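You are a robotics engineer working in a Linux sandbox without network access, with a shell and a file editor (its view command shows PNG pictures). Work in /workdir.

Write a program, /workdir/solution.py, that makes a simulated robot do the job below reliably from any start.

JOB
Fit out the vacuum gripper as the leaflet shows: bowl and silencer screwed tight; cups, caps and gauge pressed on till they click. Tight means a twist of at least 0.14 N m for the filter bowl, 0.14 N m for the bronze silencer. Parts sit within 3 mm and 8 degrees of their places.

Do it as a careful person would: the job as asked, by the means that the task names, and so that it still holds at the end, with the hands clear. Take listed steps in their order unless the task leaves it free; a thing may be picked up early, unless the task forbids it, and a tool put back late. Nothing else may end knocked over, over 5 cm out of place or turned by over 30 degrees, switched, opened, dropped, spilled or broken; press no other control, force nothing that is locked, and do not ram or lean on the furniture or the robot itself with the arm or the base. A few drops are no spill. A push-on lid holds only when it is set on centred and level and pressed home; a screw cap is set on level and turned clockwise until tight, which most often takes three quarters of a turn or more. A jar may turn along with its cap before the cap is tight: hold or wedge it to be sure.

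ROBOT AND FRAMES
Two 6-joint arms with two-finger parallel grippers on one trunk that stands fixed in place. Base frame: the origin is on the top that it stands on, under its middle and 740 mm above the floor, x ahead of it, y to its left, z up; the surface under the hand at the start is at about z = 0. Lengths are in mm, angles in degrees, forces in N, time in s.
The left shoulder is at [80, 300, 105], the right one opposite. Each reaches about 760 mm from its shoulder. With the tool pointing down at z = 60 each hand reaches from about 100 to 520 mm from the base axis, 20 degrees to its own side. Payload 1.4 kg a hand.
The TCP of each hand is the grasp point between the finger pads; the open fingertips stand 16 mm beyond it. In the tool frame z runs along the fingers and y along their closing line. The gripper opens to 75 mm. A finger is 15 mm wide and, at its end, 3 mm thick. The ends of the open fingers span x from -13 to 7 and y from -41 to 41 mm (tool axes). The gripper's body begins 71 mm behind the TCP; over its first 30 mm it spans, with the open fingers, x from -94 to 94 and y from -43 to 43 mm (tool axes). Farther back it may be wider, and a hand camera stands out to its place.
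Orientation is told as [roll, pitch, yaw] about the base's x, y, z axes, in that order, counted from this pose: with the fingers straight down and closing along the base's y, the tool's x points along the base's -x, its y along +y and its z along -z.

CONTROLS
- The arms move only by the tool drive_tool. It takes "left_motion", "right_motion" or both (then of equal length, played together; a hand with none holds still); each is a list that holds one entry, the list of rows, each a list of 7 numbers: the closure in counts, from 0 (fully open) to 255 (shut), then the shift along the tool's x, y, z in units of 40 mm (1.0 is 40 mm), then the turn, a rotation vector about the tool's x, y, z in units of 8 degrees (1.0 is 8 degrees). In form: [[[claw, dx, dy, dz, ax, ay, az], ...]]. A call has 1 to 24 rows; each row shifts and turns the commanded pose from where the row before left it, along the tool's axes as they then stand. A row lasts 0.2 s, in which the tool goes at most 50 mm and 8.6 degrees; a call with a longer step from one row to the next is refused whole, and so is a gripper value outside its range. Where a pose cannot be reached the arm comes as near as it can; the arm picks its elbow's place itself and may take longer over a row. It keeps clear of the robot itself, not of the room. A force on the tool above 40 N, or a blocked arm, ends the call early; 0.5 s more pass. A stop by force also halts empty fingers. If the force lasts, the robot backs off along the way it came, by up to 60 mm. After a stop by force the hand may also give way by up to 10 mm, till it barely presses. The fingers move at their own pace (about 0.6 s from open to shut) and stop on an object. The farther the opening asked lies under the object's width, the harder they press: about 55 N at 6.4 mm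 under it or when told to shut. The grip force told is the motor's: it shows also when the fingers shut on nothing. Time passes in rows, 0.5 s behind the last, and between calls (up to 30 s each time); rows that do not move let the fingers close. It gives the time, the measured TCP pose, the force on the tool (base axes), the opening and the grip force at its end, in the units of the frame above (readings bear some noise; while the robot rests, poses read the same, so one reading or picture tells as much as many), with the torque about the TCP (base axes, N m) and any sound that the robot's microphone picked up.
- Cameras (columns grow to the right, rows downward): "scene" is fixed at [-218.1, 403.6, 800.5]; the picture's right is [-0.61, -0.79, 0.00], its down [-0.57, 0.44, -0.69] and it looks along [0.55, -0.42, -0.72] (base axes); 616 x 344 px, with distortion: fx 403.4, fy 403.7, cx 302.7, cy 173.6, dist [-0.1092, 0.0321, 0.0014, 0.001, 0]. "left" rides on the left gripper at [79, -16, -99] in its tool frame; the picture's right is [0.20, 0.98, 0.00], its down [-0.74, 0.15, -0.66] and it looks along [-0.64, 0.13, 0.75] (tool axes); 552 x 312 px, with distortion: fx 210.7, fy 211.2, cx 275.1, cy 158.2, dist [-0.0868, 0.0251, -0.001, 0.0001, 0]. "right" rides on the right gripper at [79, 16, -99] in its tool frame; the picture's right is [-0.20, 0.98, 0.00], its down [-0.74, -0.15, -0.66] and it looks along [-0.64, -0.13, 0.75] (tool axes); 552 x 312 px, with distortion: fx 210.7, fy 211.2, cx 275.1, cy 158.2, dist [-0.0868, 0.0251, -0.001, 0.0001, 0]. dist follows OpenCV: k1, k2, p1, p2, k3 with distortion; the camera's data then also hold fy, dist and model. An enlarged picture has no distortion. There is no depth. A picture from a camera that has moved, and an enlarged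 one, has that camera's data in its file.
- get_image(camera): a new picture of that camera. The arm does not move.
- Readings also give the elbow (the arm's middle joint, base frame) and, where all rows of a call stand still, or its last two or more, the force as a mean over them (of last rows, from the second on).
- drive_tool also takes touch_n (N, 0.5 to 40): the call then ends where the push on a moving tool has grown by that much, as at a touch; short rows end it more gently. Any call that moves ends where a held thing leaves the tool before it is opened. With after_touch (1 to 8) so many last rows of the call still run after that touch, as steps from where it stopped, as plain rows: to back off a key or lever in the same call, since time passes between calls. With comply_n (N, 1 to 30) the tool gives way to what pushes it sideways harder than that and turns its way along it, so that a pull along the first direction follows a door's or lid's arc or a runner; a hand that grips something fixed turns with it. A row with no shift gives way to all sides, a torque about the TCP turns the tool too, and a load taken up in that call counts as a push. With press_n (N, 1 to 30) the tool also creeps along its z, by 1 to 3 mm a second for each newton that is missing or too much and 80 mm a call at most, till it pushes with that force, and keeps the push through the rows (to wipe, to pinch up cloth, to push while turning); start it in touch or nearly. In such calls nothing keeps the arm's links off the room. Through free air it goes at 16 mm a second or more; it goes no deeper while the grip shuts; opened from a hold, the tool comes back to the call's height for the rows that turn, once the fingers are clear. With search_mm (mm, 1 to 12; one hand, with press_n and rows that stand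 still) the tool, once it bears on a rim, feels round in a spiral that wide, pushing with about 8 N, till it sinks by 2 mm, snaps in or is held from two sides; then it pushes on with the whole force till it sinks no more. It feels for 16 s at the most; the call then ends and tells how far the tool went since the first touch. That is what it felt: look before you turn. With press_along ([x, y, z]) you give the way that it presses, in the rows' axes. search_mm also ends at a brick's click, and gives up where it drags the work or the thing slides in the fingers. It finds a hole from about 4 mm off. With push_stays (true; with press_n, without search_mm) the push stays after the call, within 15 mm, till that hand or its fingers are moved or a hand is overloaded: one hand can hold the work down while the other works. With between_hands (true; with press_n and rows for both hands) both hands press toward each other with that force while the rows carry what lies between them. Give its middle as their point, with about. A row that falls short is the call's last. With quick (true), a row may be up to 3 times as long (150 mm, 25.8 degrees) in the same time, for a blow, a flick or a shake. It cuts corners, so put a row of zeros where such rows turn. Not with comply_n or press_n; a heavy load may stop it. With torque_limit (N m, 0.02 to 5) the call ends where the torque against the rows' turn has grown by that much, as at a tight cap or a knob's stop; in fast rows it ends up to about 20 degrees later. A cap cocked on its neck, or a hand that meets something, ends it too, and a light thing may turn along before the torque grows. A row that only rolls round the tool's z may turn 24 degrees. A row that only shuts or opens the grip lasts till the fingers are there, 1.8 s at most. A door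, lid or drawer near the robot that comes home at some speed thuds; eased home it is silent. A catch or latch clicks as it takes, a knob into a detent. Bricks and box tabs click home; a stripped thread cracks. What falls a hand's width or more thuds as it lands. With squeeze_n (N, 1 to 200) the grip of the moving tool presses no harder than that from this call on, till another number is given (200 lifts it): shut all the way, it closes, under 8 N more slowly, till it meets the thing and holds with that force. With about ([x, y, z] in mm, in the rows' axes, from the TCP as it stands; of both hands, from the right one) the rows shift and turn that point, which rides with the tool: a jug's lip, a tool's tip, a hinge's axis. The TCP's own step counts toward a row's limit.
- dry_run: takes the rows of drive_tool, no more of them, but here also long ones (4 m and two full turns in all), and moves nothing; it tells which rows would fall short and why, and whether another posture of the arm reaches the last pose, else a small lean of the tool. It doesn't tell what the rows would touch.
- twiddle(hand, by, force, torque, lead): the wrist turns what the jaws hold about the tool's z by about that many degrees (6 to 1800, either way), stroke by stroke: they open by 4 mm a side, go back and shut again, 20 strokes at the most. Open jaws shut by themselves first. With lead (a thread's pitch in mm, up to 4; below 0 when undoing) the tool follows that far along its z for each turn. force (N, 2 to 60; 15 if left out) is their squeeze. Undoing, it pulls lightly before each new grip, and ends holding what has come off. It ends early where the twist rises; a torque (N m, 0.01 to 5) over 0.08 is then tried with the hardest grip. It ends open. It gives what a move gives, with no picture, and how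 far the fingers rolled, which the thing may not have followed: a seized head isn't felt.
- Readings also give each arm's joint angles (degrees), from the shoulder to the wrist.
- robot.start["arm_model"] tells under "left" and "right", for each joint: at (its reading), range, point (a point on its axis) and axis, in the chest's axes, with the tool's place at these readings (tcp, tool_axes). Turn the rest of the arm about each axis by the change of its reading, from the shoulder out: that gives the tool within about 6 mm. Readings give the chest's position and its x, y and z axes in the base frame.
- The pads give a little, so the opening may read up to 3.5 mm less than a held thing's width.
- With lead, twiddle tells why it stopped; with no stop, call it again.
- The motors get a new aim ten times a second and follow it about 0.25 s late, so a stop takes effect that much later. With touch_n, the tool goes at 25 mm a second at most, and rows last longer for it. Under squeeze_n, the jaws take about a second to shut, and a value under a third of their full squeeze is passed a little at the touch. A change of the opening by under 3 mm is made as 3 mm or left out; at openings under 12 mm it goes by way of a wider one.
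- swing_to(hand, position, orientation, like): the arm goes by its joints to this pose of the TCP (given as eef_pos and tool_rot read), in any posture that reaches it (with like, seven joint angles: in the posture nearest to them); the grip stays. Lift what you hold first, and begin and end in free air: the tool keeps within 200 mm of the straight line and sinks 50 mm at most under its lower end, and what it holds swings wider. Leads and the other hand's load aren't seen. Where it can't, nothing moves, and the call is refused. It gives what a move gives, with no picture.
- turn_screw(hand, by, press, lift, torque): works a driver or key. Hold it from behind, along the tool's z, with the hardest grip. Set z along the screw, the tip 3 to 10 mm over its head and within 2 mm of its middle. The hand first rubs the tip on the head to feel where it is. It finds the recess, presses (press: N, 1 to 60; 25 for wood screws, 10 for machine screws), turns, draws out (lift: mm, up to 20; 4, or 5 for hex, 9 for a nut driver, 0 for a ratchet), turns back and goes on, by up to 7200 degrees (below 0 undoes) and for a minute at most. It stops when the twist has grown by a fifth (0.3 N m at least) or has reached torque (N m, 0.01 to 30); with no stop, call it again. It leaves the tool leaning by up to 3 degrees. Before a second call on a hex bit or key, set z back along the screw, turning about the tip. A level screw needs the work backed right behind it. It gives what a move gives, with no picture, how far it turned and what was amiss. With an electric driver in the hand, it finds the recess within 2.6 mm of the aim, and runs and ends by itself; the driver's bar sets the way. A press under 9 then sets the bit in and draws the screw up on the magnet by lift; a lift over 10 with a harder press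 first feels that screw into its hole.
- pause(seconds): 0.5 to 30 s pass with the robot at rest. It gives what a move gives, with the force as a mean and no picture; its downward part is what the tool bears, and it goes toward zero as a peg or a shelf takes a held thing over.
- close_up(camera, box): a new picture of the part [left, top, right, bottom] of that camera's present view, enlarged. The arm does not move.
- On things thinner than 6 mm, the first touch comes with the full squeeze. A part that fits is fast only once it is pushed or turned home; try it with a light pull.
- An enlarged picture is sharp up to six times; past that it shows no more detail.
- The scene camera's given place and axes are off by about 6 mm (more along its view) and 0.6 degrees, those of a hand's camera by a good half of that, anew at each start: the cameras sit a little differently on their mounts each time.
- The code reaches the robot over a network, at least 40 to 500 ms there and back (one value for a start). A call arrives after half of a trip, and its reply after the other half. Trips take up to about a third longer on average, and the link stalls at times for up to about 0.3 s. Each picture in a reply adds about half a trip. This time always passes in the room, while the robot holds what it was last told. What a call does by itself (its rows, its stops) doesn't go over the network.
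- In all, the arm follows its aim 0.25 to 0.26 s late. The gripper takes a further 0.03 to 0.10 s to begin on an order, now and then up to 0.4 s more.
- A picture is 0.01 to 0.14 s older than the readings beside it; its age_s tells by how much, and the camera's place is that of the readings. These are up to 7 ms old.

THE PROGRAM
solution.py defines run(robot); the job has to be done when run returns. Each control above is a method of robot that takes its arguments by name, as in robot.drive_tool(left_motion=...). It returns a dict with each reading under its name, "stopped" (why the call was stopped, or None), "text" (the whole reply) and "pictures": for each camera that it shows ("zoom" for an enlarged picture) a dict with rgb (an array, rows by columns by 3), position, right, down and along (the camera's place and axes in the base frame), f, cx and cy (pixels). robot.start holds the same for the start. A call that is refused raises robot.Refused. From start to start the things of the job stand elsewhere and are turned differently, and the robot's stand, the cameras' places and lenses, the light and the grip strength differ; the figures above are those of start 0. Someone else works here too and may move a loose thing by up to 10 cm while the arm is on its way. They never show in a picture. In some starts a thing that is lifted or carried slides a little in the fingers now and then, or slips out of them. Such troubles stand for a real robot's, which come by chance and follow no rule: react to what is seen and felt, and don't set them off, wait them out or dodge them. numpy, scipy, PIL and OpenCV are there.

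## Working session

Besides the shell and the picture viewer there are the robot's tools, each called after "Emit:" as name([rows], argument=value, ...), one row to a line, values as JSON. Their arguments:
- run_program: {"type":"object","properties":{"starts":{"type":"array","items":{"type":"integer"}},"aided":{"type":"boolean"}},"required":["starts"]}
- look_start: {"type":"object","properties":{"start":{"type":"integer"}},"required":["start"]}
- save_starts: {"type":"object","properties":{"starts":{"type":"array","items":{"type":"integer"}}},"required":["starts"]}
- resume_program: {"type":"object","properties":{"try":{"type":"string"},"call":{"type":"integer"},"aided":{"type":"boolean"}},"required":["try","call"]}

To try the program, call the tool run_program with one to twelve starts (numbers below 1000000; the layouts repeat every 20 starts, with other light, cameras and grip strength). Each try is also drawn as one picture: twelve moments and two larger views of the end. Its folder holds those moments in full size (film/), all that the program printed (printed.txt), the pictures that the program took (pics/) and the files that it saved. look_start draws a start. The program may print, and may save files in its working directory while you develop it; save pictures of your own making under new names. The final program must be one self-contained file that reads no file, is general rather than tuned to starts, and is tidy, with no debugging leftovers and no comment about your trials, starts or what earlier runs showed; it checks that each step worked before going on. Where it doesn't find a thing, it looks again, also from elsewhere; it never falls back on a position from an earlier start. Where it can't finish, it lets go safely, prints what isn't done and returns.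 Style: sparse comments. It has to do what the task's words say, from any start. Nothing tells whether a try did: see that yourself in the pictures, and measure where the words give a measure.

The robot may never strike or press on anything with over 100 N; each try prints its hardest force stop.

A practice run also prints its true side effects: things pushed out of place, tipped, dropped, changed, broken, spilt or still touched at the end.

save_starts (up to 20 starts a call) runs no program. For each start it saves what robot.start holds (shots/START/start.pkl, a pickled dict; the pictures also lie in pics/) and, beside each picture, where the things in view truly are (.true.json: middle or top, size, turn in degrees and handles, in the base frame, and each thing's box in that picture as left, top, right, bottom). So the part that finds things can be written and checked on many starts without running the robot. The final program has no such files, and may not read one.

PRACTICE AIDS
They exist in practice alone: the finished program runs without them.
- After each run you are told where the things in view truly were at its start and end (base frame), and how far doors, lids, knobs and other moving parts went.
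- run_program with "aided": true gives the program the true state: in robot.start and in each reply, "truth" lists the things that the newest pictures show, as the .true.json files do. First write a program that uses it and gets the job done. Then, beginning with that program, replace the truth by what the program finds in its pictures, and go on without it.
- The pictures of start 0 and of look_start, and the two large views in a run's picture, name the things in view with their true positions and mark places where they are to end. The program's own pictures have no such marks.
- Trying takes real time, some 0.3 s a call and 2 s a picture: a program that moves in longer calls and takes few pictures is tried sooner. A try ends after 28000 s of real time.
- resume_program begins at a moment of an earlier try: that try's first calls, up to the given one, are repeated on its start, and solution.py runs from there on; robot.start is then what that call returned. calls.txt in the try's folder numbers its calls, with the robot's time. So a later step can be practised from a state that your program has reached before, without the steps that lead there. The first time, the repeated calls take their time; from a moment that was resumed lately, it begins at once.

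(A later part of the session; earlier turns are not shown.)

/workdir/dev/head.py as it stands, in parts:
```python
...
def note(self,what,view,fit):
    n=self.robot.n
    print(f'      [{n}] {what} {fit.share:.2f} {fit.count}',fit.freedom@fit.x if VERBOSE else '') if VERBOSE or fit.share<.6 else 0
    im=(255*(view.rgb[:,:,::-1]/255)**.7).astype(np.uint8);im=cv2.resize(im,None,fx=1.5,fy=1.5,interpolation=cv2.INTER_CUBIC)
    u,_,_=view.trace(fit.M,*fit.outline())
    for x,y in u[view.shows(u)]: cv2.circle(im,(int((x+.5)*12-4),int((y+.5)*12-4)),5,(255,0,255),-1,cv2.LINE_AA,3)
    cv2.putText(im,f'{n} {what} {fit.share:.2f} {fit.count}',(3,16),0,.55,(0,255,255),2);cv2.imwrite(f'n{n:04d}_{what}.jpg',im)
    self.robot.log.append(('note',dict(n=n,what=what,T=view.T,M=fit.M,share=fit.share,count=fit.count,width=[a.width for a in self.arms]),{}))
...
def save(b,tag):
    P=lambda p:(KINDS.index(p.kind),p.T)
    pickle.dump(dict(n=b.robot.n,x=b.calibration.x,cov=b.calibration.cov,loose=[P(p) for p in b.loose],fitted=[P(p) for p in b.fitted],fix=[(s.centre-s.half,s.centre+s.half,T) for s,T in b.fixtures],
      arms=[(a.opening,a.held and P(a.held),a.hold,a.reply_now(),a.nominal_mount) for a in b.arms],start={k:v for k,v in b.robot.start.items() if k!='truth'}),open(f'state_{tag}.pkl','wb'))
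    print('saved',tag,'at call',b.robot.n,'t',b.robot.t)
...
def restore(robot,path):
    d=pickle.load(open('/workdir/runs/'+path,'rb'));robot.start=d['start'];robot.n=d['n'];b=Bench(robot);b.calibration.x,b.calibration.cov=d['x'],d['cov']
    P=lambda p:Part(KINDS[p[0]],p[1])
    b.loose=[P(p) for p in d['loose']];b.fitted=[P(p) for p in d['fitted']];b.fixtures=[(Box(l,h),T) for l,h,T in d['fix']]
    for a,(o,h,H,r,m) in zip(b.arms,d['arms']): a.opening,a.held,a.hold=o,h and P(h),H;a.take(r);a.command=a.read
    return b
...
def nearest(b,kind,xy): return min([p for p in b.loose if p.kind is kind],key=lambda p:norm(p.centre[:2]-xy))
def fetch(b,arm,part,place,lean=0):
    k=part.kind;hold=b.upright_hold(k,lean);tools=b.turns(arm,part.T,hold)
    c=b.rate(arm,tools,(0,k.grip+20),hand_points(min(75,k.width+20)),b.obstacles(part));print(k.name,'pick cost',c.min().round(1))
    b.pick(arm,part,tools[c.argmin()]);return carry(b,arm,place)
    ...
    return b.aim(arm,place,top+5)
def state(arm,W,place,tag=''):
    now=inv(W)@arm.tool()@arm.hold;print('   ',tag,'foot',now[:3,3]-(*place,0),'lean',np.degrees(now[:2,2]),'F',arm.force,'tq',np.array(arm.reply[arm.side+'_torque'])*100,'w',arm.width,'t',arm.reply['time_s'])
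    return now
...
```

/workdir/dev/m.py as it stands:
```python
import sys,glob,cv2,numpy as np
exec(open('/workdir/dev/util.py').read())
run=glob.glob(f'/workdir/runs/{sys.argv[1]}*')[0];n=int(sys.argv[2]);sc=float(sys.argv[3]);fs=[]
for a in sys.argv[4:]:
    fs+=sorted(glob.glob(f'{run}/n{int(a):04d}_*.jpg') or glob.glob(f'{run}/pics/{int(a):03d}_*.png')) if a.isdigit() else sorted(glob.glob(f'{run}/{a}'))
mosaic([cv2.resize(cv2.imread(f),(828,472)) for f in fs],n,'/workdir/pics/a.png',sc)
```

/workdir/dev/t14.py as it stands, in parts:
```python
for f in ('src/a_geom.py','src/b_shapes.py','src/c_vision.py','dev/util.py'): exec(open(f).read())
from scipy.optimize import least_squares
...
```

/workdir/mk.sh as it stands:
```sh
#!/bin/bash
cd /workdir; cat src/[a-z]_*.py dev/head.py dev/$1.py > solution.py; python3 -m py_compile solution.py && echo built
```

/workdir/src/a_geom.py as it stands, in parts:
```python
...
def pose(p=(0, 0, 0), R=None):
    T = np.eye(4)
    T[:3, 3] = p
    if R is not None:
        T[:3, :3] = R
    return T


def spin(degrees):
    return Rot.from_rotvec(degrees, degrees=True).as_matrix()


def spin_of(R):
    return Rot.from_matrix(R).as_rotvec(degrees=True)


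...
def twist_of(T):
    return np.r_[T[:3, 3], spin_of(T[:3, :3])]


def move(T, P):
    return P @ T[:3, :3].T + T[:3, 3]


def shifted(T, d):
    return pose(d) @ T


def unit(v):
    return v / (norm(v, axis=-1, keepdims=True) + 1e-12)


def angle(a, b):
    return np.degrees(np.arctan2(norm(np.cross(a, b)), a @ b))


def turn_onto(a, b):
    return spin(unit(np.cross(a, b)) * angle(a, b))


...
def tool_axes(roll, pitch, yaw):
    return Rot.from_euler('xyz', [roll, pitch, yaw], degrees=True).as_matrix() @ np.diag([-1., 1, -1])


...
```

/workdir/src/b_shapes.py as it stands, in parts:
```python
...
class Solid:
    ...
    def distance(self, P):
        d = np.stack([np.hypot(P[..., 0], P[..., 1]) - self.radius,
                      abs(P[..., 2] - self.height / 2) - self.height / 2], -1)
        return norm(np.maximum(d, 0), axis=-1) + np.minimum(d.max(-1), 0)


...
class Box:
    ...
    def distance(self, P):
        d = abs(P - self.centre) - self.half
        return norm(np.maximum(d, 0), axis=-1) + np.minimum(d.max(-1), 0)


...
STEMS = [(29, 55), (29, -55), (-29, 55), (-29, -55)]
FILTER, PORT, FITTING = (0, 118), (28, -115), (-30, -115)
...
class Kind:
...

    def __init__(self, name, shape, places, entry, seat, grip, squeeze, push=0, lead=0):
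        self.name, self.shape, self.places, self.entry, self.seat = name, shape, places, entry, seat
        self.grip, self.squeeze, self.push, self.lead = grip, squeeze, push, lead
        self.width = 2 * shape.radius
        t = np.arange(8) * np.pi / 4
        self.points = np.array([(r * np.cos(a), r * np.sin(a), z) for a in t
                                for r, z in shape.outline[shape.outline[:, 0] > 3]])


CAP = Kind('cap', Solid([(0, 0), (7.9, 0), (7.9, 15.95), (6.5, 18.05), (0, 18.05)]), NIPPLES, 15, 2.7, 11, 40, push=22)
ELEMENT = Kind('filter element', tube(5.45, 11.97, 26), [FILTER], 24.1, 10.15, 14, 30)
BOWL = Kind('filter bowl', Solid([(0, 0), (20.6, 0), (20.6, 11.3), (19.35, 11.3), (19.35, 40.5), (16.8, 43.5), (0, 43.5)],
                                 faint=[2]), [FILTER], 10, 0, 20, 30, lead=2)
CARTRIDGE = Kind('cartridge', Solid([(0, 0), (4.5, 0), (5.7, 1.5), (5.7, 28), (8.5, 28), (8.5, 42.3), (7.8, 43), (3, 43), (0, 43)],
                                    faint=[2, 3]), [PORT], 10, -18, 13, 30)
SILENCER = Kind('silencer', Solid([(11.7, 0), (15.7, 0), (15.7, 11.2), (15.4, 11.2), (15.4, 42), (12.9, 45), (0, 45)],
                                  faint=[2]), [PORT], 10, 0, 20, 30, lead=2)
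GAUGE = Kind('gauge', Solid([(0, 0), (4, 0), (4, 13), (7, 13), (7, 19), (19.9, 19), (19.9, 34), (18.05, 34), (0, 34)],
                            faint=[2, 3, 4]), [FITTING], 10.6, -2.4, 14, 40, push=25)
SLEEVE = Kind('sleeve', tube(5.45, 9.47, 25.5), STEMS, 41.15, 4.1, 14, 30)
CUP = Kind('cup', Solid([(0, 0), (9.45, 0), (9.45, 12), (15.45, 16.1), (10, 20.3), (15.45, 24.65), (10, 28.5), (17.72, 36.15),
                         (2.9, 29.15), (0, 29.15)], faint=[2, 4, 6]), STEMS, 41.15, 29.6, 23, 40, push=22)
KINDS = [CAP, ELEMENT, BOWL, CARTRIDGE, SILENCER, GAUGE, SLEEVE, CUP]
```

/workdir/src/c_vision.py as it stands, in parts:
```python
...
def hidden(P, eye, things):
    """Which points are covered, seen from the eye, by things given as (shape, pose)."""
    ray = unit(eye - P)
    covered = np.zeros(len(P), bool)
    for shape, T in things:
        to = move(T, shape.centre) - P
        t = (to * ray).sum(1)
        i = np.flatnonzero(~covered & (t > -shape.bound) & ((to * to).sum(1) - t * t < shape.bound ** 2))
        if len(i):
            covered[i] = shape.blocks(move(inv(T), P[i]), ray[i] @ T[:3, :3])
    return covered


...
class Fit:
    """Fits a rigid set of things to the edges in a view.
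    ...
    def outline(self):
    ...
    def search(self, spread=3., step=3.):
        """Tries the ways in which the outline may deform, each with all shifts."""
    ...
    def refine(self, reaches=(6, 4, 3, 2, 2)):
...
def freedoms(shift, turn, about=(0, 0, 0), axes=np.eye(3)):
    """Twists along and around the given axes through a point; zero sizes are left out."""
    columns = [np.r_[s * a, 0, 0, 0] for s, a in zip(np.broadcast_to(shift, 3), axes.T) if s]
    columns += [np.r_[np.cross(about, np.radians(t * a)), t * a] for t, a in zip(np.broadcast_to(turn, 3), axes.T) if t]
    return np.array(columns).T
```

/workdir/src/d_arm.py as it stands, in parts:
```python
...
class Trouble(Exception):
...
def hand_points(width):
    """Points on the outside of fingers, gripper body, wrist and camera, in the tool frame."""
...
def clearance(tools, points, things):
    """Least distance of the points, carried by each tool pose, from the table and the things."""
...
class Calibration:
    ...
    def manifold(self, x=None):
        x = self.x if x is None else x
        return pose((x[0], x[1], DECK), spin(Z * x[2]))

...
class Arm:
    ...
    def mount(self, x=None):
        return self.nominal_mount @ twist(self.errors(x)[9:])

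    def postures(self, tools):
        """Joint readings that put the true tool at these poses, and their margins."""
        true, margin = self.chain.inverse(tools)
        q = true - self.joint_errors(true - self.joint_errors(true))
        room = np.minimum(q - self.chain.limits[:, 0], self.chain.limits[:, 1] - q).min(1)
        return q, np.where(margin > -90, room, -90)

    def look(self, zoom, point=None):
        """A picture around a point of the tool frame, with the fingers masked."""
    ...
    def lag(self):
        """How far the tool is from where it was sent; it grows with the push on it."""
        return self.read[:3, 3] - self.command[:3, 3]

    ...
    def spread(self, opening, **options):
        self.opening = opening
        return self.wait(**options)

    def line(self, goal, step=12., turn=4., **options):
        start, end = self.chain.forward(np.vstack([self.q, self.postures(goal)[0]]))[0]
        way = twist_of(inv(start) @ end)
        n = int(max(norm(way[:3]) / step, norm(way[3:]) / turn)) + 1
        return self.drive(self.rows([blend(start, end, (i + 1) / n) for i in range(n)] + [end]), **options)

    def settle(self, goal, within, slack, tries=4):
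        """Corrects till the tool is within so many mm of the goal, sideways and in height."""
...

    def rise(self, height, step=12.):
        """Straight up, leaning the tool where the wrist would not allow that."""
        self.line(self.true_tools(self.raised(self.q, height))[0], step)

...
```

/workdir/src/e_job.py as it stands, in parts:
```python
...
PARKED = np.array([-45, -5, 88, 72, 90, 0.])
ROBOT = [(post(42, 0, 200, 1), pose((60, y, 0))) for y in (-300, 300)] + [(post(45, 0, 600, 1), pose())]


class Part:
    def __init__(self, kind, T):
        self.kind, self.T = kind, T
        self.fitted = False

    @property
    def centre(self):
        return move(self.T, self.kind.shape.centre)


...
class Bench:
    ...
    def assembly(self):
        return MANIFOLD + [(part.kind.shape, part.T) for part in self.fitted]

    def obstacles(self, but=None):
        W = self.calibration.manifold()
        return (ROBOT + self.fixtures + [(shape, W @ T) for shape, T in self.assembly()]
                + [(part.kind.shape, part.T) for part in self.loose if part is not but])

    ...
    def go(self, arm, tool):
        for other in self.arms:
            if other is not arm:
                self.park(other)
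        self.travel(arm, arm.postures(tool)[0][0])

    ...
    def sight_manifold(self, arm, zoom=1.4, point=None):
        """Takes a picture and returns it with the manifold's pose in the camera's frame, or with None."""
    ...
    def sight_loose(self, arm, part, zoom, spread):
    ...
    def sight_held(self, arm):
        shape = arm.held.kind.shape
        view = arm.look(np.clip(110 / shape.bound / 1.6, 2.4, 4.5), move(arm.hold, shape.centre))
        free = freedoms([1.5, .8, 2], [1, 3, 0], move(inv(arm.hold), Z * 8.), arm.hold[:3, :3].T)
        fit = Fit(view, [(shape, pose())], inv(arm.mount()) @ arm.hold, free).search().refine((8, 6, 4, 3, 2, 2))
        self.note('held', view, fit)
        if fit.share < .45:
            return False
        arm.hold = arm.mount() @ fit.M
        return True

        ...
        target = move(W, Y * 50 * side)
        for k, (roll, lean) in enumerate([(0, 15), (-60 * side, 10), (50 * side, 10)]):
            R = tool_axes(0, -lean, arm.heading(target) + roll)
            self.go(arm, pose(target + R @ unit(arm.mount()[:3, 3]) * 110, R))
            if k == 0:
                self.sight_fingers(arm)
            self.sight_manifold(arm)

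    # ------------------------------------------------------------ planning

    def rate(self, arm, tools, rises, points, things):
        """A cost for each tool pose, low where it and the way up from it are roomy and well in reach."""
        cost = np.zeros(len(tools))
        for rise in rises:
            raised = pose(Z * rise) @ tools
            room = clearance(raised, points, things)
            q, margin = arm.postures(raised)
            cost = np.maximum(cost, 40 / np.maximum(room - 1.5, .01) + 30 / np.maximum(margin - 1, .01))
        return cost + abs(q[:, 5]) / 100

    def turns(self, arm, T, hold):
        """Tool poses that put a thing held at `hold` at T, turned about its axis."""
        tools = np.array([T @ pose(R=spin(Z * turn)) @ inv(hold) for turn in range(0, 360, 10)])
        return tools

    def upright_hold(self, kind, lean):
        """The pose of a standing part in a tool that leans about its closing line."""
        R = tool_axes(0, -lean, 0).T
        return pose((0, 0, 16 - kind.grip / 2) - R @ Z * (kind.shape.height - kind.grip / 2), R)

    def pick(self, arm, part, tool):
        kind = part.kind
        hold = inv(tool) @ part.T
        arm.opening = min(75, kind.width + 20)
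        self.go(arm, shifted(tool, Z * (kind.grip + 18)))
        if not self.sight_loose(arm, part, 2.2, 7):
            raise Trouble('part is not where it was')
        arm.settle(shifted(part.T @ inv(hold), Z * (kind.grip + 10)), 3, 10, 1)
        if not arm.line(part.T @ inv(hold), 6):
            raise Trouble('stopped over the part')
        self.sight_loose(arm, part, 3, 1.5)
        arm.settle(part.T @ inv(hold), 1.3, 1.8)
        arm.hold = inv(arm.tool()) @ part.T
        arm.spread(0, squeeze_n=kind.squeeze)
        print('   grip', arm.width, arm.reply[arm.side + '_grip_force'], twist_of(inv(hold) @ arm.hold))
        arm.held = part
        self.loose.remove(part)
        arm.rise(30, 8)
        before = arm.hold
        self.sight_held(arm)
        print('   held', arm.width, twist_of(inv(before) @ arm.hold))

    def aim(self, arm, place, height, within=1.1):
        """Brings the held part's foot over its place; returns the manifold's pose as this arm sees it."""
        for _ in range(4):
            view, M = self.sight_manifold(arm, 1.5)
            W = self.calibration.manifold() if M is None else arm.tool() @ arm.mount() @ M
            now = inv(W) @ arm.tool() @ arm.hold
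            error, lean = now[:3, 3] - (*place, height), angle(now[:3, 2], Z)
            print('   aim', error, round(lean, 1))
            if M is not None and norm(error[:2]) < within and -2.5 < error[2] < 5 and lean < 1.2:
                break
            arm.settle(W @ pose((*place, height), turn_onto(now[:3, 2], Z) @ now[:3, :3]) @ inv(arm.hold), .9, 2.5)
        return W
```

Emit:
resume_program(try="010_start21", call=207)

```text
start 21: the program ran to its end; ended at 456 s after 163 calls; force stops 0; side effects: head gauge is still touched; picture: runs/011_start21/film.png
truly, at the start (base frame, mm): spacer sleeve middle [233.0, 211.0, 13.0], turned 140.0 degrees; spacer sleeve middle [182.0, 367.0, 13.0], turned -157.0 degrees; spacer sleeve middle [437.0, 208.0, 13.0], turned 122.0 degrees; spacer sleeve middle [283.0, 347.0, 13.0], turned 105.0 degrees; filter element middle [460.0, -208.0, 13.0], turned -16.0 degrees; ejector cartridge middle [156.0, -20.0, 22.0], turned 21.0 degrees; suction cup middle [114.0, 137.0, 18.0], turned -69.0 degrees; suction cup middle [231.0, 125.0, 18.0], turned -64.0 degrees; suction cup middle [154.0, 48.0, 18.0], turned -55.0 degrees; suction cup middle [420.0, 398.0, 18.0], turned 128.0 degrees; blanking cap middle [216.0, -213.0, 9.0], turned 96.0 degrees; blanking cap middle [399.0, -114.0, 9.0], turned -21.0 degrees; filter bowl middle [348.0, -344.0, 22.0], turned -116.0 degrees; bronze silencer middle [235.0, -59.0, 16.0], turned 123.0 degrees; vacuum gauge middle [389.0, -232.0, 38.0], turned -81.0 degrees; parts stand middle [385.0, -207.0, 17.0], turned -81.0 degrees
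truly, at the end (base frame, mm): spacer sleeve middle [233.0, 211.0, 13.0], turned 140.0 degrees; spacer sleeve middle [182.0, 367.0, 13.0], turned -157.0 degrees; spacer sleeve middle [437.0, 208.0, 13.0], turned 122.0 degrees; spacer sleeve middle [283.0, 347.0, 13.0], turned 105.0 degrees; filter element middle [319.0, 141.0, 59.0], turned 39.0 degrees; ejector cartridge middle [392.0, -125.0, 8.0], turned 63.0 degrees; suction cup middle [114.0, 137.0, 18.0], turned -69.0 degrees; suction cup middle [231.0, 125.0, 18.0], turned -64.0 degrees; suction cup middle [154.0, 48.0, 18.0], turned -55.0 degrees; suction cup middle [420.0, 398.0, 18.0], turned 128.0 degrees; blanking cap middle [306.0, 50.0, 60.0], turned 29.0 degrees; filter bowl middle [348.0, -344.0, 22.0], turned -116.0 degrees; bronze silencer middle [235.0, -59.0, 16.0], turned 123.0 degrees; vacuum gauge middle [308.0, -66.0, 75.0], turned -90.0 degrees; parts stand middle [385.0, -207.0, 17.0], turned -81.0 degrees; gripper leaflet middle [598.0, -67.0, 133.0], turned -87.0 degrees
.5] [ 4.2  1.9 10. ]
      drag [0.6 0.7 0.8] [-1.3 -1.   4.1] [ 4.6  2.5 10. ]
trial [-1.8  0.8] above [-0.8  1.2  1.7] end [-1.6  1.1 -4.3] IN F [1.7 0.3 0.4] lag [0.7 0.8 0.4] 4
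trial [ 1.  -2.1] above [ 0.8 -2.4  0.5] end [ 0.8 -2.4  0.5] blocked F [0.9 2.7 7.4] lag [-1.1 -1.   9.5] 6
      drag [ 0.  -1.8  0.7] [-1.4 -0.2  4. ] [-1.4 -2.3  9.7]
      drag [-0.2 -1.5  0.5] [-1.9 -1.8  3.3] [-1.5 -3.2  9.6]
      drag [-0.6 -1.3  0.8] [-1.  -2.3  4.1] [-2.  -4.2 10. ]
      drag [-0.7 -1.   0.7] [-1.1 -1.2  4.9] [-2.5 -4.8  9.9]
      drag [-0.6 -1.1  0.9] [-0.8 -0.5  3.4] [-2.9 -5.6 10.1]
      drag [-0.6 -1.1  0.8] [-0.2 -0.6  3.6] [-3.3 -6.4 10. ]
      drag [-0.5 -0.9  0.8] [-1.  -2.5  4.3] [-3.5 -6.9 10. ]
      drag [-0.3 -1.1  0.8] [-1.8 -2.1  2.7] [-3.6 -7.6 10.1]
trial [0.8 2.5] above [0.9 3.1 0.6] end [0.9 3.1 0.6] blocked F [0.2 1.9 4.7] lag [-0.2  2.3  9.4] 6
      drag [1.2 2.3 0.7] [-1.8 -0.4  3.3] [0.6 3.7 9.4]
      drag [1.  2.1 0.7] [-4.  -2.9  2.3] [1.3 5.2 9.3]
      drag [1.  2.3 0.7] [0.8 2.2 5.9] [1.9 6.9 9.2]
      drag [0.9 2.  0.8] [1.7 1.9 6. ] [2.4 8.3 9.3]
      drag [0.7 1.2 0.7] [-0.3  1.8  3.7] [2.7 9.  9.1]
      drag [0.9 1.  0.7] [-0.5  2.2  4.6] [3.3 9.6 9. ]
      drag [0.6 1.  0.5] [-0.9  1.2  3.2] [ 3.9 10.2  8.7]
      drag [-0.9 -1.2 -0.9] [0.8 1.7 2.5] [3.  8.9 7.3]
trial [-2.6 -1.5] above [-1.9 -0.7  0.9] end [-1.9 -0.7  0.9] blocked F [2.7 3.5 6.9] lag [1.8 2.  8.6] 5
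      drag [-1.5 -1.2  0.8] [0.2 0.7 3.9] [0.7 1.1 8.5]
      drag [-1.4 -1.4  0.7] [-2.4 -3.2  1.6] [-0.5 -0.2  8.4]
      drag [-1.3 -1.4  0.8] [-1.4 -1.4  4. ] [-1.5 -1.3  8.5]
      drag [-1.3 -1.2  0.7] [-2.4 -1.7  2. ] [-2.4 -2.1  8.4]
      drag [-1.2 -1.3  0.8] [-1.2 -0.9  4.1] [-3.3 -3.   8.6]
      drag [-1.1 -1.4  0.6] [-2.5  0.2  2.9] [-4.  -4.   8.4]
      drag [-1.1 -1.4  0.5] [-1.   0.2  3.7] [-4.5 -4.8  8.4]
      drag [-1.1 -1.4  0.5] [-0.2  0.7  5.9] [-5.1 -5.8  8.4]
trial [ 2.9 -0.6] above [ 3.3 -0.9  0.6] end [ 3.3 -0.9  0.6] blocked F [3.1 2.9 7.1] lag [ 1.2 -0.9  9.4] 6
      drag [ 2.8 -0.1  0.7] [1.2 1.  5.6] [ 3.  -1.1  9.4]
      drag [2.1 0.3 0.7] [ 0.5 -0.9  4.5] [ 4.  -0.8  9.4]
      drag [1.9 0.4 0.7] [-0.2 -1.2  3.5] [ 5.2 -0.5  9.3]
      drag [1.5 0.2 0.6] [ 0.  -2.2  3.1] [ 6.2 -0.3  9.2]
      drag [1.5 0.3 0.6] [ 0.  -1.7  3.7] [7.2 0.  9.2]
      drag [1.4 0.3 0.6] [-0.4 -1.1  3.5] [8.  0.3 9.1]
      drag [1.6 0.2 0.6] [1.4 0.1 2.7] [9.1 0.4 9.1]
      drag [ 1.4 -0.2  0.7] [-0.1 -0.4  3.1] [10.1  0.3  9.1]
```

```bash
cd /workdir && grep -v drag runs/011_start21/printed.txt | cut -c1-200; grep -c drag runs/011_start21/printed.txt; grep -A4 'blocked' runs/011_start21/printed.txt | head -40 | cut -c1-120
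```

```text
      [208] held 0.96 154 [-0.2  0.6 -0.1  0.3  0.2  0. ]
      [209] manifold 0.67 540 [ 0.8 -1.1 -0.1 -0.   0.1 -0.1]
   aim [0.8 0.4 1.6] 0.3
trial [0. 0.] above [ 0.4 -0.2  1.1] end [-1.2  0.9 -5.6] IN F [1.4 0.6 0.3] lag [-1.   0.7  1.7] 5
trial [-0.  0.] above [0.1 0.3 3.7] end [-0.1  0.  -5.3] IN F [ 0.   1.2 -0.2] lag [-0.2 -0.  -1.5] 4
trial [ 0.1 -0.8] above [-0.1 -0.2  1.5] end [ 0.1 -0.3 -5.6] IN F [0.6 1.7 0.6] lag [0.1 0.7 2.8] 5
trial [0.6 0.8] above [1.5 1.6 0.8] end [1.5 1.6 0.8] blocked F [1.5 2.4 5.2] lag [2.2 1.8 8.3] 6
trial [-1.2 -0.2] above [-0.7 -0.3  2.5] end [-0.8  0.6 -4.1] IN F [ 0.9  1.2 -0.4] lag [0.2 0.6 0.9] 4
trial [ 1.2 -0.8] above [1.4 0.2 2.9] end [ 0.5 -0.3 -5.8] IN F [-0.2  2.2 -0.3] lag [-0.6  0.1 -1.2] 4
trial [-0.4  1.5] above [0.2 2.  3.4] end [-0.9  1.4 -4.3] IN F [ 0.9  0.2 -0.6] lag [-0.6  0.1  2.3] 5
trial [-0.8 -1.6] above [ 0.7 -1.4  0.6] end [-0.2 -0.  -3.5] IN F [1.8 1.8 1.2] lag [0.5 1.4 3.2] 5
trial [1.9 0.7] above [1.8 0.  0.6] end [1.8 0.  0.6] blocked F [0.8 3.5 5.2] lag [-0.  -0.8 10. ] 6
trial [-1.8  0.8] above [-0.8  1.2  1.7] end [-1.6  1.1 -4.3] IN F [1.7 0.3 0.4] lag [0.7 0.8 0.4] 4
trial [ 1.  -2.1] above [ 0.8 -2.4  0.5] end [ 0.8 -2.4  0.5] blocked F [0.9 2.7 7.4] lag [-1.1 -1.   9.5] 6
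trial [0.8 2.5] above [0.9 3.1 0.6] end [0.9 3.1 0.6] blocked F [0.2 1.9 4.7] lag [-0.2  2.3  9.4] 6
trial [-2.6 -1.5] above [-1.9 -0.7  0.9] end [-1.9 -0.7  0.9] blocked F [2.7 3.5 6.9] lag [1.8 2.  8.6] 5
trial [ 2.9 -0.6] above [ 3.3 -0.9  0.6] end [ 3.3 -0.9  0.6] blocked F [3.1 2.9 7.1] lag [ 1.2 -0.9  9.4] 6
48
trial [0.6 0.8] above [1.5 1.6 0.8] end [1.5 1.6 0.8] blocked F [1.5 2.4 5.2] lag [2.2 1.8 8.3] 6
      drag [1.3 1.5 0.8] [1.7 1.9 5.4] [3.  2.8 8.2]
      drag [1.2 1.3 0.9] [0.  1.2 4.6] [3.8 3.6 8.2]
      drag [0.5 1.5 0.7] [ 0.6 -0.1  5.1] [4.  4.7 7.9]
      drag [1.2 0.7 0.7] [-0.6  0.7  3.4] [4.9 5.  7.9]
--
trial [1.9 0.7] above [1.8 0.  0.6] end [1.8 0.  0.6] blocked F [0.8 3.5 5.2] lag [-0.  -0.8 10. ] 6
      drag [1.4 0.2 0.7] [1.4 2.3 6.4] [ 0.8 -0.9 10. ]
      drag [1.4 0.4 0.7] [0.6 0.9 5. ] [ 1.7 -0.7 10. ]
      drag [1.1 0.4 0.7] [-0.9 -1.9  2.5] [ 2.5 -0.4  9.9]
      drag [0.9 0.8 0.7] [-0.7  0.6  4.1] [3.  0.1 9.9]
--
trial [ 1.  -2.1] above [ 0.8 -2.4  0.5] end [ 0.8 -2.4  0.5] blocked F [0.9 2.7 7.4] lag [-1.1 -1.   9.5] 6
      drag [ 0.  -1.8  0.7] [-1.4 -0.2  4. ] [-1.4 -2.3  9.7]
      drag [-0.2 -1.5  0.5] [-1.9 -1.8  3.3] [-1.5 -3.2  9.6]
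      drag [-0.6 -1.3  0.8] [-1.  -2.3  4.1] [-2.  -4.2 10. ]
      drag [-0.7 -1.   0.7] [-1.1 -1.2  4.9] [-2.5 -4.8  9.9]
--
trial [0.8 2.5] above [0.9 3.1 0.6] end [0.9 3.1 0.6] blocked F [0.2 1.9 4.7] lag [-0.2  2.3  9.4] 6
      drag [1.2 2.3 0.7] [-1.8 -0.4  3.3] [0.6 3.7 9.4]
      drag [1.  2.1 0.7] [-4.  -2.9  2.3] [1.3 5.2 9.3]
      drag [1.  2.3 0.7] [0.8 2.2 5.9] [1.9 6.9 9.2]
      drag [0.9 2.  0.8] [1.7 1.9 6. ] [2.4 8.3 9.3]
--
trial [-2.6 -1.5] above [-1.9 -0.7  0.9] end [-1.9 -0.7  0.9] blocked F [2.7 3.5 6.9] lag [1.8 2.  8.6] 5
      drag [-1.5 -1.2  0.8] [0.2 0.7 3.9] [0.7 1.1 8.5]
      drag [-1.4 -1.4  0.7] [-2.4 -3.2  1.6] [-0.5 -0.2  8.4]
      drag [-1.3 -1.4  0.8] [-1.4 -1.4  4. ] [-1.5 -1.3  8.5]
      drag [-1.3 -1.2  0.7] [-2.4 -1.7  2. ] [-2.4 -2.1  8.4]
--
trial [ 2.9 -0.6] above [ 3.3 -0.9  0.6] end [ 3.3 -0.9  0.6] blocked F [3.1 2.9 7.1] lag [ 1.2 -0.9  9.4] 6
      drag [ 2.8 -0.1  0.7] [1.2 1.  5.6] [ 3.  -1.1  9.4]
      drag [2.1 0.3 0.7] [ 0.5 -0.9  4.5] [ 4.  -0.8  9.4]
      drag [1.9 0.4 0.7] [-0.2 -1.2  3.5] [ 5.2 -0.5  9.3]
      drag [1.5 0.2 0.6] [ 0.  -2.2  3.1] [ 6.2 -0.3  9.2]
```

```bash
cd /workdir && python3 - <<'EOF'
s=open('src/e_job.py').read()
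a=s.index('    # ------------------------------------------------------------ planning')
s=s[:a]+'''    # ------------------------------------------------------------ planning

    def rate(self, arm, tools, rise, points, things):
        """A cost for each tool pose, low where it and the pose above it are roomy and well in reach."""
        both = np.vstack([tools, pose(Z * rise) @ tools])
        q, margin = arm.postures(both)
        room = np.full(len(both), -1.)
        room[margin > 1] = clearance(both[margin > 1], points, things)
        cost = 40 / np.maximum(room - 1.5, .01) + 30 / np.maximum(margin - 1, .01) + abs(q[:, 5]) / 100
        return cost.reshape(2, -1).max(0)

    def grasps(self, arm, part, tools):
        things = self.obstacles(part)
        cost = self.rate(arm, tools, part.kind.grip + 18, hand_points(part.kind.opening), things)
        for i in np.flatnonzero(cost < HARD):
            eye = (tools[i] @ arm.mount())[:3, 3]
            cost[i] += 6 * hidden(move(part.T, part.kind.points[::3]), eye, things).mean()
        return cost

    def mountings(self, arm, kind, place, hold):
        tools = turned(self.calibration.manifold() @ pose((*place, kind.seat)), hold)
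        cost = self.rate(arm, tools, kind.clear - kind.seat + 10, hand_points(kind.width + 10), self.obstacles())
        return cost, tools

    def spots(self, part, arms, count=10):
        """Free places on the table within reach of these arms, the best first."""
        grid = np.array([(x, y, 0.) for x in range(120, 460, 20) for y in range(-400, 401, 20)])
        things = self.obstacles(part)
        room = np.min([shape.distance(move(inv(T), grid + Z * z)) for shape, T in things for z in (8, 30)], 0)
        reach = np.max([abs(norm(grid - arm.chain.base, axis=1) - 300) for arm in arms], 0)
        merit = np.minimum(room, 90) - np.maximum(reach - 70, 0) / 2 - norm(grid - part.centre, axis=1) / 40
        chosen = []
        for i in np.argsort(-merit):
            if room[i] > part.kind.width / 2 + 14 and all(norm(grid[i] - other) > 35 for other in chosen):
                chosen.append(grid[i])
            if len(chosen) == count:
                break
        return chosen

    def plan(self, part, place):
        """The cheapest way of a standing part to its place: cost, arm, grasp, and a stop on the table or None."""
        kind = part.kind
        picks, mounts = {}, {}
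        for arm in self.arms:
            for lean in LEANS:
                tools = turned(part.T, kind.hold(lean))
                cost = self.grasps(arm, part, tools)
                picks[arm, lean] = cost.min() + (lean / 18) ** 2, tools[cost.argmin()]
                mounts[arm, lean] = self.mountings(arm, kind, place, kind.hold(lean))[0].min() + (lean / (3 if kind.lead else 9)) ** 2
        ways = [(picks[key][0] + mounts[key], key[0], picks[key][1], None) for key in picks]
        first, second = min(picks, key=lambda key: picks[key][0]), min(mounts, key=mounts.get)
        if kind is not GAUGE and min(way[0] for way in ways) > picks[first][0] + mounts[second] + 12:
            for spot in self.spots(part, (first[0], second[0])):
                cost = 10 + picks[first][0] + mounts[second]
                for arm, lean in (first, second):
                    cost += self.rate(arm, turned(pose(spot), kind.hold(lean)), kind.grip + 18,
                                      hand_points(kind.opening), self.obstacles(part)).min() / 2
                ways.append((cost, first[0], picks[first][1], spot))
        return min(ways, key=lambda way: way[0])

    # ------------------------------------------------------------ handling

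    def pick(self, arm, part, tool):
        kind = part.kind
        hold = inv(tool) @ part.T
        arm.opening = kind.opening
        self.go(arm, shifted(tool, Z * (kind.grip + 18)))
        if not self.sight_loose(arm, part, 2.2, 7):
            raise Trouble('part is not where it was')
        arm.settle(shifted(part.T @ inv(hold), Z * (kind.grip + 10)), 3, 10, 1)
        if not arm.line(part.T @ inv(hold), 6):
            raise Trouble('stopped over the part')
        self.sight_loose(arm, part, 3, 1.5)
        arm.settle(part.T @ inv(hold), 1.5, 2, 3)
        arm.spread(0, squeeze_n=kind.squeeze)
        arm.hold = inv(arm.tool()) @ part.T
        arm.hold[1, 3] -= move(arm.hold, kind.shape.centre)[1]
        print('   grip', arm.width, arm.reply[arm.side + '_grip_force'], twist_of(inv(hold) @ arm.hold))
        arm.held = part
        self.loose.remove(part)
        arm.rise(30, 8)
        before = arm.hold
        self.sight_held(arm)
        print('   held', arm.width, twist_of(inv(before) @ arm.hold))

    def let_go(self, arm):
        part = arm.held
        arm.spread(part.kind.width + 12, squeeze_n=200)
        arm.held = None
        arm.rise(part.kind.grip + 14, 8)

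    def set_down(self, arm, spot):
        part = arm.held
        tools = turned(pose(spot), arm.hold)
        tool = tools[self.rate(arm, tools, part.kind.grip + 14, hand_points(part.kind.width + 12), self.obstacles()).argmin()]
        self.go(arm, shifted(tool, Z * 18))
        arm.lower(pose(spot), -8, 6)
        arm.unload()
        part.T = pose((*arm.foot(np.eye(4))[:2], 0))
        self.loose.append(part)
        self.let_go(arm)

    def carry(self, arm, place):
        kind = arm.held.kind
        cost, tools = self.mountings(arm, kind, place, arm.hold)
        self.go(arm, shifted(tools[cost.argmin()], Z * (kind.clear - kind.seat + 12)))

    def aim(self, arm, place, height, aside=(0, 0)):
        """Brings the held part's foot over its place; returns that place as this arm sees it."""
        for _ in range(4):
            view, M = self.sight_manifold(arm, 1.5)
            site = (self.calibration.manifold() if M is None else arm.tool() @ arm.mount() @ M) @ pose((*place, 0)) @ pose((*aside, 0))
            error = arm.foot(site) - Z * height
            print('   aim', error)
            if M is not None and norm(error[:2]) < 2.5 and -2.5 < error[2] < 5:
                break
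            arm.steer(site, -.9 * error)
        for _ in range(6):
            error = arm.foot(site) - Z * height
            if norm(error[:2]) < .7 and -2 < error[2] < 3:
                break
            arm.steer(site, -.7 * error)
        return site

    def enter(self, arm, place):
        kind = arm.held.kind
        for attempt in range(8):
            aside = min(max(attempt - 1, 0), 1) * 1.1 * np.array([np.cos(attempt * 2.4), np.sin(attempt * 2.4)])
            site = self.aim(arm, place, kind.clear + 3.5, aside)
            if arm.lower(site, kind.entry - 3.5, 8):
                return site
            print('   blocked', arm.foot(site))
            arm.unload(kind.clear + 4 - arm.foot(site)[2])
            self.sight_held(arm)
        raise Trouble('it does not go on')
'''
s=s.replace('''class Part:''','''def turned(T, hold):
    """Tool poses that put a thing held at `hold` at T, turned about its axis in steps of ten degrees."""
    return np.array([T @ pose(R=spin(Z * turn)) @ inv(hold) for turn in range(0, 360, 10)])


class Part:''').replace('''ROBOT = [''','''LEANS = (0, 7, 14, 21, 28)
HARD = 60
ROBOT = [''')
s=s.replace('''        fit = Fit(view, [(shape, pose())], inv(arm.mount()) @ arm.hold, free).search()''','''        closing = arm.hold[1, :3]
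        squashed = pose(R=np.eye(3) - np.outer(closing, closing) * max(0, 1 - (arm.width + 3.4) / arm.held.kind.width))
        fit = Fit(view, [(shape, squashed)], inv(arm.mount()) @ arm.hold, free).search()''')
open('src/e_job.py','w').write(s)

s=open('src/d_arm.py').read()
s=s.replace('''    def rise(self, height''','''    def foot(self, site):
        return (inv(site) @ self.tool() @ self.hold)[:3, 3]

    def steer(self, site, shift, step=5.):
        """Shifts the held part in the site's axes and brings its axis nearer to the site's."""
        T = self.tool() @ self.hold
        R = spin(.6 * spin_of(turn_onto(T[:3, 2], site[:3, 2]))) @ T[:3, :3]
        return self.line(pose(T[:3, 3] + site[:3, :3] @ shift, R) @ inv(self.hold), step)

    def lower(self, site, height, give):
        """Steers the held part down over the site. False if it bears before its foot is at that height."""
        self.free_lag = self.lag()
        for _ in range(30):
            foot = self.foot(site)
            if foot[2] < height:
                return True
            if (self.lag() - self.free_lag)[2] > give:
                break
            bearing = (self.lag() - self.free_lag)[2] > 4
            if not self.steer(site, np.r_[-.6 * foot[:2] * (not bearing), -np.clip((foot[2] - height - 6) / 2, 2.5, 8)]):
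                break
        return False

    def unload(self, rise=0):
        """Takes the push off the tool."""
        self.line(shifted(self.tool(), self.lag() - self.free_lag + Z * rise), 6.)

    def rise(self, height''')
open('src/d_arm.py','w').write(s)

s=open('src/c_vision.py').read()
s=s.replace("ray[i] @ T[:3, :3])","unit(ray[i] @ inv(T)[:3, :3].T))");open('src/c_vision.py','w').write(s)

s=open('src/b_shapes.py').read()
s=s.replace("push=0, lead=0):","push=0, lead=0, clear=0):").replace('''        self.width = 2 * shape.radius
''','''        self.clear = clear or entry
        self.width = 2 * shape.radius
        self.opening = min(75, self.width + 20)
''').replace('''shape.outline[:, 0] > 3]])
''','''shape.outline[:, 0] > 3]])

    def hold(self, lean):
        """The pose of the standing part in a tool that leans about its closing line."""
        R = tool_axes(0, -lean, 0).T
        return pose((0, 0, 16 - self.grip / 2) - R @ Z * (self.shape.height - self.grip / 2), R)
''').replace("[FILTER], 10, 0, 20, 30, lead=2)","[FILTER], 10, 0, 20, 30, lead=2, clear=36.2)").replace("[PORT], 10, 0, 20, 30, lead=2)","[PORT], 10, 0, 20, 30, lead=2, clear=25)").replace("NIPPLES, 15, 2.7,","NIPPLES, 15, 4.8,").replace("29.6, 23, 40","29.8, 23, 12")
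open('src/b_shapes.py','w').write(s)

s=open('dev/head.py').read()
a=s.index('def fetch');b=s.index('def state')
s=s[:a]+'''def fetch(b,part,place):
    while True:
        t=time.time();c,arm,tool,spot=b.plan(part,place);print(part.kind.name,'plan',round(c,1),arm.side,'lean',round(angle(tool[:3,2],-Z)),spot,'cpu',round(time.time()-t,1))
        b.pick(arm,part,tool)
        if spot is None: b.carry(arm,place);return arm
        b.set_down(arm,spot)
def state(arm,site,tag=''):
    now=inv(site)@arm.tool()@arm.hold;print('   ',tag,'foot',now[:3,3],'lean',np.degrees(now[:2,2]),'F',arm.force,'tq',np.array(arm.reply[arm.side+'_torque'])*100,'lag',arm.lag(),'w',arm.width,'t',arm.reply['time_s'])
    return now
def check(b,arm,place):
    b.sight_held(arm);v,M=b.sight_manifold(arm,1.5);site=arm.tool()@arm.mount()@M@pose((*place,0));state(arm,site,'seen');return site
def leave(b,arm,site,place):
    p=arm.held;k=p.kind;p.T=pose((*place,arm.foot(site)[2]));b.let_go(arm);v,M=b.sight_manifold(arm,1.5)
    v=arm.look(3,move(arm.mount()@M@p.T,k.shape.centre));f=Fit(v,[(k.shape,pose())],M@p.T,freedoms([.7,.7,3],[1,1,0]),[(s,inv(p.T)@T) for s,T in b.assembly()]).search().refine();b.note('fitted',v,f)
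    print('   result',twist_of(inv(M)@f.M)-(*place,0,0,0,0));p.T[2,3]=(inv(M)@f.M)[2,3];b.fitted.append(p)
def push(b,arm,site,most=32):
    for i in range(14):
        arm.steer(site,-Z*3);state(arm,site,'push')
        if 'snap' in arm.reply['text'] or 'click' in arm.reply['text'] or arm.force[2]>most: break
'''
open('dev/head.py','w').write(s)
EOF
cat > dev/x6.py <<'EOF'
def main(robot):
    b=restore(robot,'009_start21/state_caps.pkl');L,R=b.arms
    def put(kind,xy,place):
        arm=fetch(b,nearest(b,kind,xy),place);site=b.enter(arm,place);state(arm,site,'in')
        if kind.push:
            if kind is CUP: arm.spread(0,squeeze_n=40)
            push(b,arm,site)
        else:
            base=arm.free_lag;arm.lower(site,kind.seat-5,6);arm.free_lag=base;state(arm,site,'down')
        arm.unload();state(arm,site,'unloaded');site=check(b,arm,place);leave(b,arm,site,place)
    put(ELEMENT,(460,-208),FILTER)
    put(CARTRIDGE,(156,-20),PORT)
    put(GAUGE,(389,-232),FITTING)
    put(SLEEVE,(233,211),STEMS[3])
    put(CUP,(231,125),STEMS[3])
    save(b,'five')
    arm=fetch(b,nearest(b,BOWL,(348,-344)),FILTER);site=b.aim(arm,FILTER,BOWL.clear+4);save(b,'bowl')
    arm.lower(site,13,8);site=b.aim(arm,FILTER,13);arm.lower(site,-3,8);state(arm,site,'down');check(b,arm,FILTER);save(b,'bowlon')
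EOF
./mk.sh x6
```

```text
built
```

Emit:
resume_program(try="009_start21", call=114)

```text
start 21: the program ran to its end; ended at 216 s after 72 calls; force stops 0; side effects: none; picture: runs/012_start21/film.png
truly, at the start (base frame, mm): spacer sleeve middle [233.0, 211.0, 13.0], turned 140.0 degrees; spacer sleeve middle [182.0, 367.0, 13.0], turned -157.0 degrees; spacer sleeve middle [437.0, 208.0, 13.0], turned 122.0 degrees; spacer sleeve middle [283.0, 347.0, 13.0], turned 105.0 degrees; filter element middle [460.0, -208.0, 13.0], turned -16.0 degrees; ejector cartridge middle [156.0, -20.0, 22.0], turned 21.0 degrees; suction cup middle [114.0, 137.0, 18.0], turned -69.0 degrees; suction cup middle [231.0, 125.0, 18.0], turned -64.0 degrees; suction cup middle [154.0, 48.0, 18.0], turned -55.0 degrees; suction cup middle [420.0, 398.0, 18.0], turned 128.0 degrees; blanking cap middle [216.0, -213.0, 9.0], turned 96.0 degrees; blanking cap middle [399.0, -114.0, 9.0], turned -21.0 degrees; filter bowl middle [348.0, -344.0, 22.0], turned -116.0 degrees; bronze silencer middle [235.0, -59.0, 16.0], turned 123.0 degrees; vacuum gauge middle [389.0, -232.0, 38.0], turned -81.0 degrees; parts stand middle [385.0, -207.0, 17.0], turned -81.0 degrees
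truly, at the end (base frame, mm): spacer sleeve middle [233.0, 211.0, 13.0], turned 140.0 degrees; spacer sleeve middle [182.0, 367.0, 13.0], turned -157.0 degrees; spacer sleeve middle [437.0, 208.0, 13.0], turned 122.0 degrees; spacer sleeve middle [283.0, 347.0, 13.0], turned 105.0 degrees; filter element middle [335.0, 169.0, 69.0], turned -5.0 degrees; ejector cartridge middle [363.0, -65.0, 50.0], turned 53.0 degrees; suction cup middle [114.0, 137.0, 18.0], turned -69.0 degrees; suction cup middle [231.0, 125.0, 18.0], turned -64.0 degrees; suction cup middle [154.0, 48.0, 18.0], turned -55.0 degrees; suction cup middle [420.0, 398.0, 18.0], turned 128.0 degrees; blanking cap middle [306.0, 50.0, 60.0], turned 29.0 degrees; blanking cap middle [364.0, 50.0, 59.0], turned -57.0 degrees; filter bowl middle [348.0, -344.0, 22.0], turned -116.0 degrees; bronze silencer middle [235.0, -59.0, 16.0], turned 123.0 degrees; vacuum gauge middle [389.0, -232.0, 38.0], turned -81.0 degrees; parts stand middle [385.0, -207.0, 17.0], turned -81.0 degrees
 5.  2.] lag [-0.5 -1.7  2.4] w 21.7 t 166.1
    unloaded foot [-0.6  0.6 10.7] lean [-0.1 -0.1] F [-1.  -2.7  0.5] tq [4. 1. 2.] lag [ 0.  -0.7 -0.6] w 21.7 t 167.1
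      [145] held 0.99 97 [-0.2 -0.1  0.1  0.   0.1  0. ]
      [146] manifold 0.87 303 [-0.5  0.3 -0.2 -0.   0.2 -0.3]
    seen foot [-0.6 -0.  10.8] lean [-0.1 -0.1] F [-1.  -2.7  0.5] tq [4. 1. 2.] lag [ 0.  -0.7 -0.6] w 21.7 t 167.1
      [149] manifold 0.70 262 [ 0.2 -0.6 -0.  -0.   0.2 -0.2]
      [150] fitted 0.97 181 [-0.5  0.1  0.1 -0.2  0.1  0. ]
   result [-0.5  0.1 10.9 -0.2  0.1 -0. ]
cartridge plan 21.2 right lean 0 None cpu 1.9
      [153] loose 0.76 192 [-0.5  5.2  2.8 -0.   0.7 -0. ]
      [156] loose 0.67 171 [ 0.1 -0.3 -0.1 -0.   0.3  0. ]
   grip 15.8 30.7 [-0.1  1.2  2.3  0.2  0.1 -0.3]
      [160] held 0.73 100 [-0.3 -0.4  0.1 -0.5  0.1 -0. ]
   held 15.7 [-0.3 -0.4  0.1 -0.5  0.1 -0. ]
      [163] manifold 0.75 517 [ 1.7 -1.9 -0.2 -0.1  0.  -0.1]
   aim [-3.2  0.9 14.5]
      [165] manifold 0.81 485 [ 0.7 -1.2 -0.4 -0.1  0.1 -0.1]
   aim [0.2 1.  2.2]
    in foot [-0.3  0.4  6. ] lean [0.2 0.1] F [1.1 0.3 1.1] tq [2. 2. 1.] lag [-1.6 -0.4 -0.3] w 15.7 t 196.5
    down foot [  0.1   0.4 -17.7] lean [-0.2 -0.2] F [2.8 2.6 5.1] tq [-5. 13. -3.] lag [-1.4  0.   6.4] w 15.7 t 204.3
    unloaded foot [ -0.3   1.2 -17.6] lean [-0.1 -0.1] F [-2.2 -2.4 -0.6] tq [ 2. -1.  2.] lag [-1.9 -0.5  1.4] w 15.7 t 205.4
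      [178] held 0.65 88 [ 0.1  0.7  0.2  0.4 -0.1  0. ]
      [179] manifold 0.74 335 [-0.4  0.4  0.3  0.2 -0.1  0. ]
    seen foot [  0.2   0.4 -17.7] lean [ 0.2 -0.3] F [-2.2 -2.4 -0.6] tq [ 2. -1.  2.] lag [-1.9 -0.5  1.4] w 15.7 t 205.4
      [182] manifold 0.81 562 [-0.2 -0.6 -0.1 -0.1 -0.   0. ]
      [183] fitted 0.78 168 [ 0.1 -0.1 -0.6 -0.4 -0.   0. ]
   result [  0.1  -0.1 -18.3  -0.4  -0.    0. ]
gauge plan 12.5 right lean 0 None cpu 2.1
      [186] loose 0.46 105 [ 3.9  6.7 -0.  -0.1 -0.  -0. ]
Traceback (most recent call last):
  File "solution.py", line 1033, in run
    try: main(robot)
         ~~~~^^^^^^^
  File "solution.py", line 1068, in main
    put(GAUGE,(389,-232),FITTING)
    ~~~^^^^^^^^^^^^^^^^^^^^^^^^^^
  File "solution.py", line 1059, in put
    arm=fetch(b,nearest(b,kind,xy),place);site=b.enter(arm,place);state(arm,site,'in')
  File "solution.py", line 1040, in fetch
    b.pick(arm,part,tool)
    ~~~~~~^^^^^^^^^^^^^^^
  File "solution.py", line 917, in pick
    raise Trouble('part is not where it was')
<run_path>.Trouble: part is not where it was
```

```bash
cd /workdir && head -n 28 runs/012_start21/printed.txt | cut -c1-200; python3 dev/m.py 012 2 1 186 160 183 149
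```

```text
filter element plan 21.8 right lean 28 None cpu 2.2
      [117] loose 0.94 175 [ 3.6  9.2 -2.5 -0.4  0.2  0. ]
      [120] loose 0.93 163 [-0.8  2.  -0.2 -0.4  0.4  0. ]
   grip 21.7 30.8 [ 0.3  0.3  0.7 -0.  -0.2 -0.2]
      [126] held 0.94 92 [-0.4 -0.2  1.  -0.6  0.5 -0. ]
   held 21.7 [-0.4 -0.2  1.  -0.6  0.5 -0. ]
      [129] manifold 0.87 304 [ 0.5  0.6  1.6  0.2  0.1 -0.2]
   aim [ 1.3 -0.  15.1]
      [131] manifold 0.82 296 [-0.9  0.4  1.2  0.1  0.1 -0.2]
   aim [-0.5 -1.2 -5.3]
      [133] manifold 0.87 331 [-0.1 -0.3 -0.1 -0.1  0.2 -0.2]
   aim [ 0.1 -0.   3.8]
    in foot [-0.7 -0.6 17.3] lean [0.1 0.1] F [0.9 2.6 2.3] tq [-2.  0.  1.] lag [ 0.  -1.9 -4.2] w 21.7 t 160.8
    down foot [-0.5  0.6 10.8] lean [-0.1 -0.2] F [2.2 3.7 3.5] tq [-6.  5.  2.] lag [-0.5 -1.7  2.4] w 21.7 t 166.1
    unloaded foot [-0.6  0.6 10.7] lean [-0.1 -0.1] F [-1.  -2.7  0.5] tq [4. 1. 2.] lag [ 0.  -0.7 -0.6] w 21.7 t 167.1
      [145] held 0.99 97 [-0.2 -0.1  0.1  0.   0.1  0. ]
      [146] manifold 0.87 303 [-0.5  0.3 -0.2 -0.   0.2 -0.3]
    seen foot [-0.6 -0.  10.8] lean [-0.1 -0.1] F [-1.  -2.7  0.5] tq [4. 1. 2.] lag [ 0.  -0.7 -0.6] w 21.7 t 167.1
      [149] manifold 0.70 262 [ 0.2 -0.6 -0.  -0.   0.2 -0.2]
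      [150] fitted 0.97 181 [-0.5  0.1  0.1 -0.2  0.1  0. ]
   result [-0.5  0.1 10.9 -0.2  0.1 -0. ]
cartridge plan 21.2 right lean 0 None cpu 1.9
      [153] loose 0.76 192 [-0.5  5.2  2.8 -0.   0.7 -0. ]
      [156] loose 0.67 171 [ 0.1 -0.3 -0.1 -0.   0.3  0. ]
   grip 15.8 30.7 [-0.1  1.2  2.3  0.2  0.1 -0.3]
      [160] held 0.73 100 [-0.3 -0.4  0.1 -0.5  0.1 -0. ]
   held 15.7 [-0.3 -0.4  0.1 -0.5  0.1 -0. ]
      [163] manifold 0.75 517 [ 1.7 -1.9 -0.2 -0.1  0.  -0.1]
```

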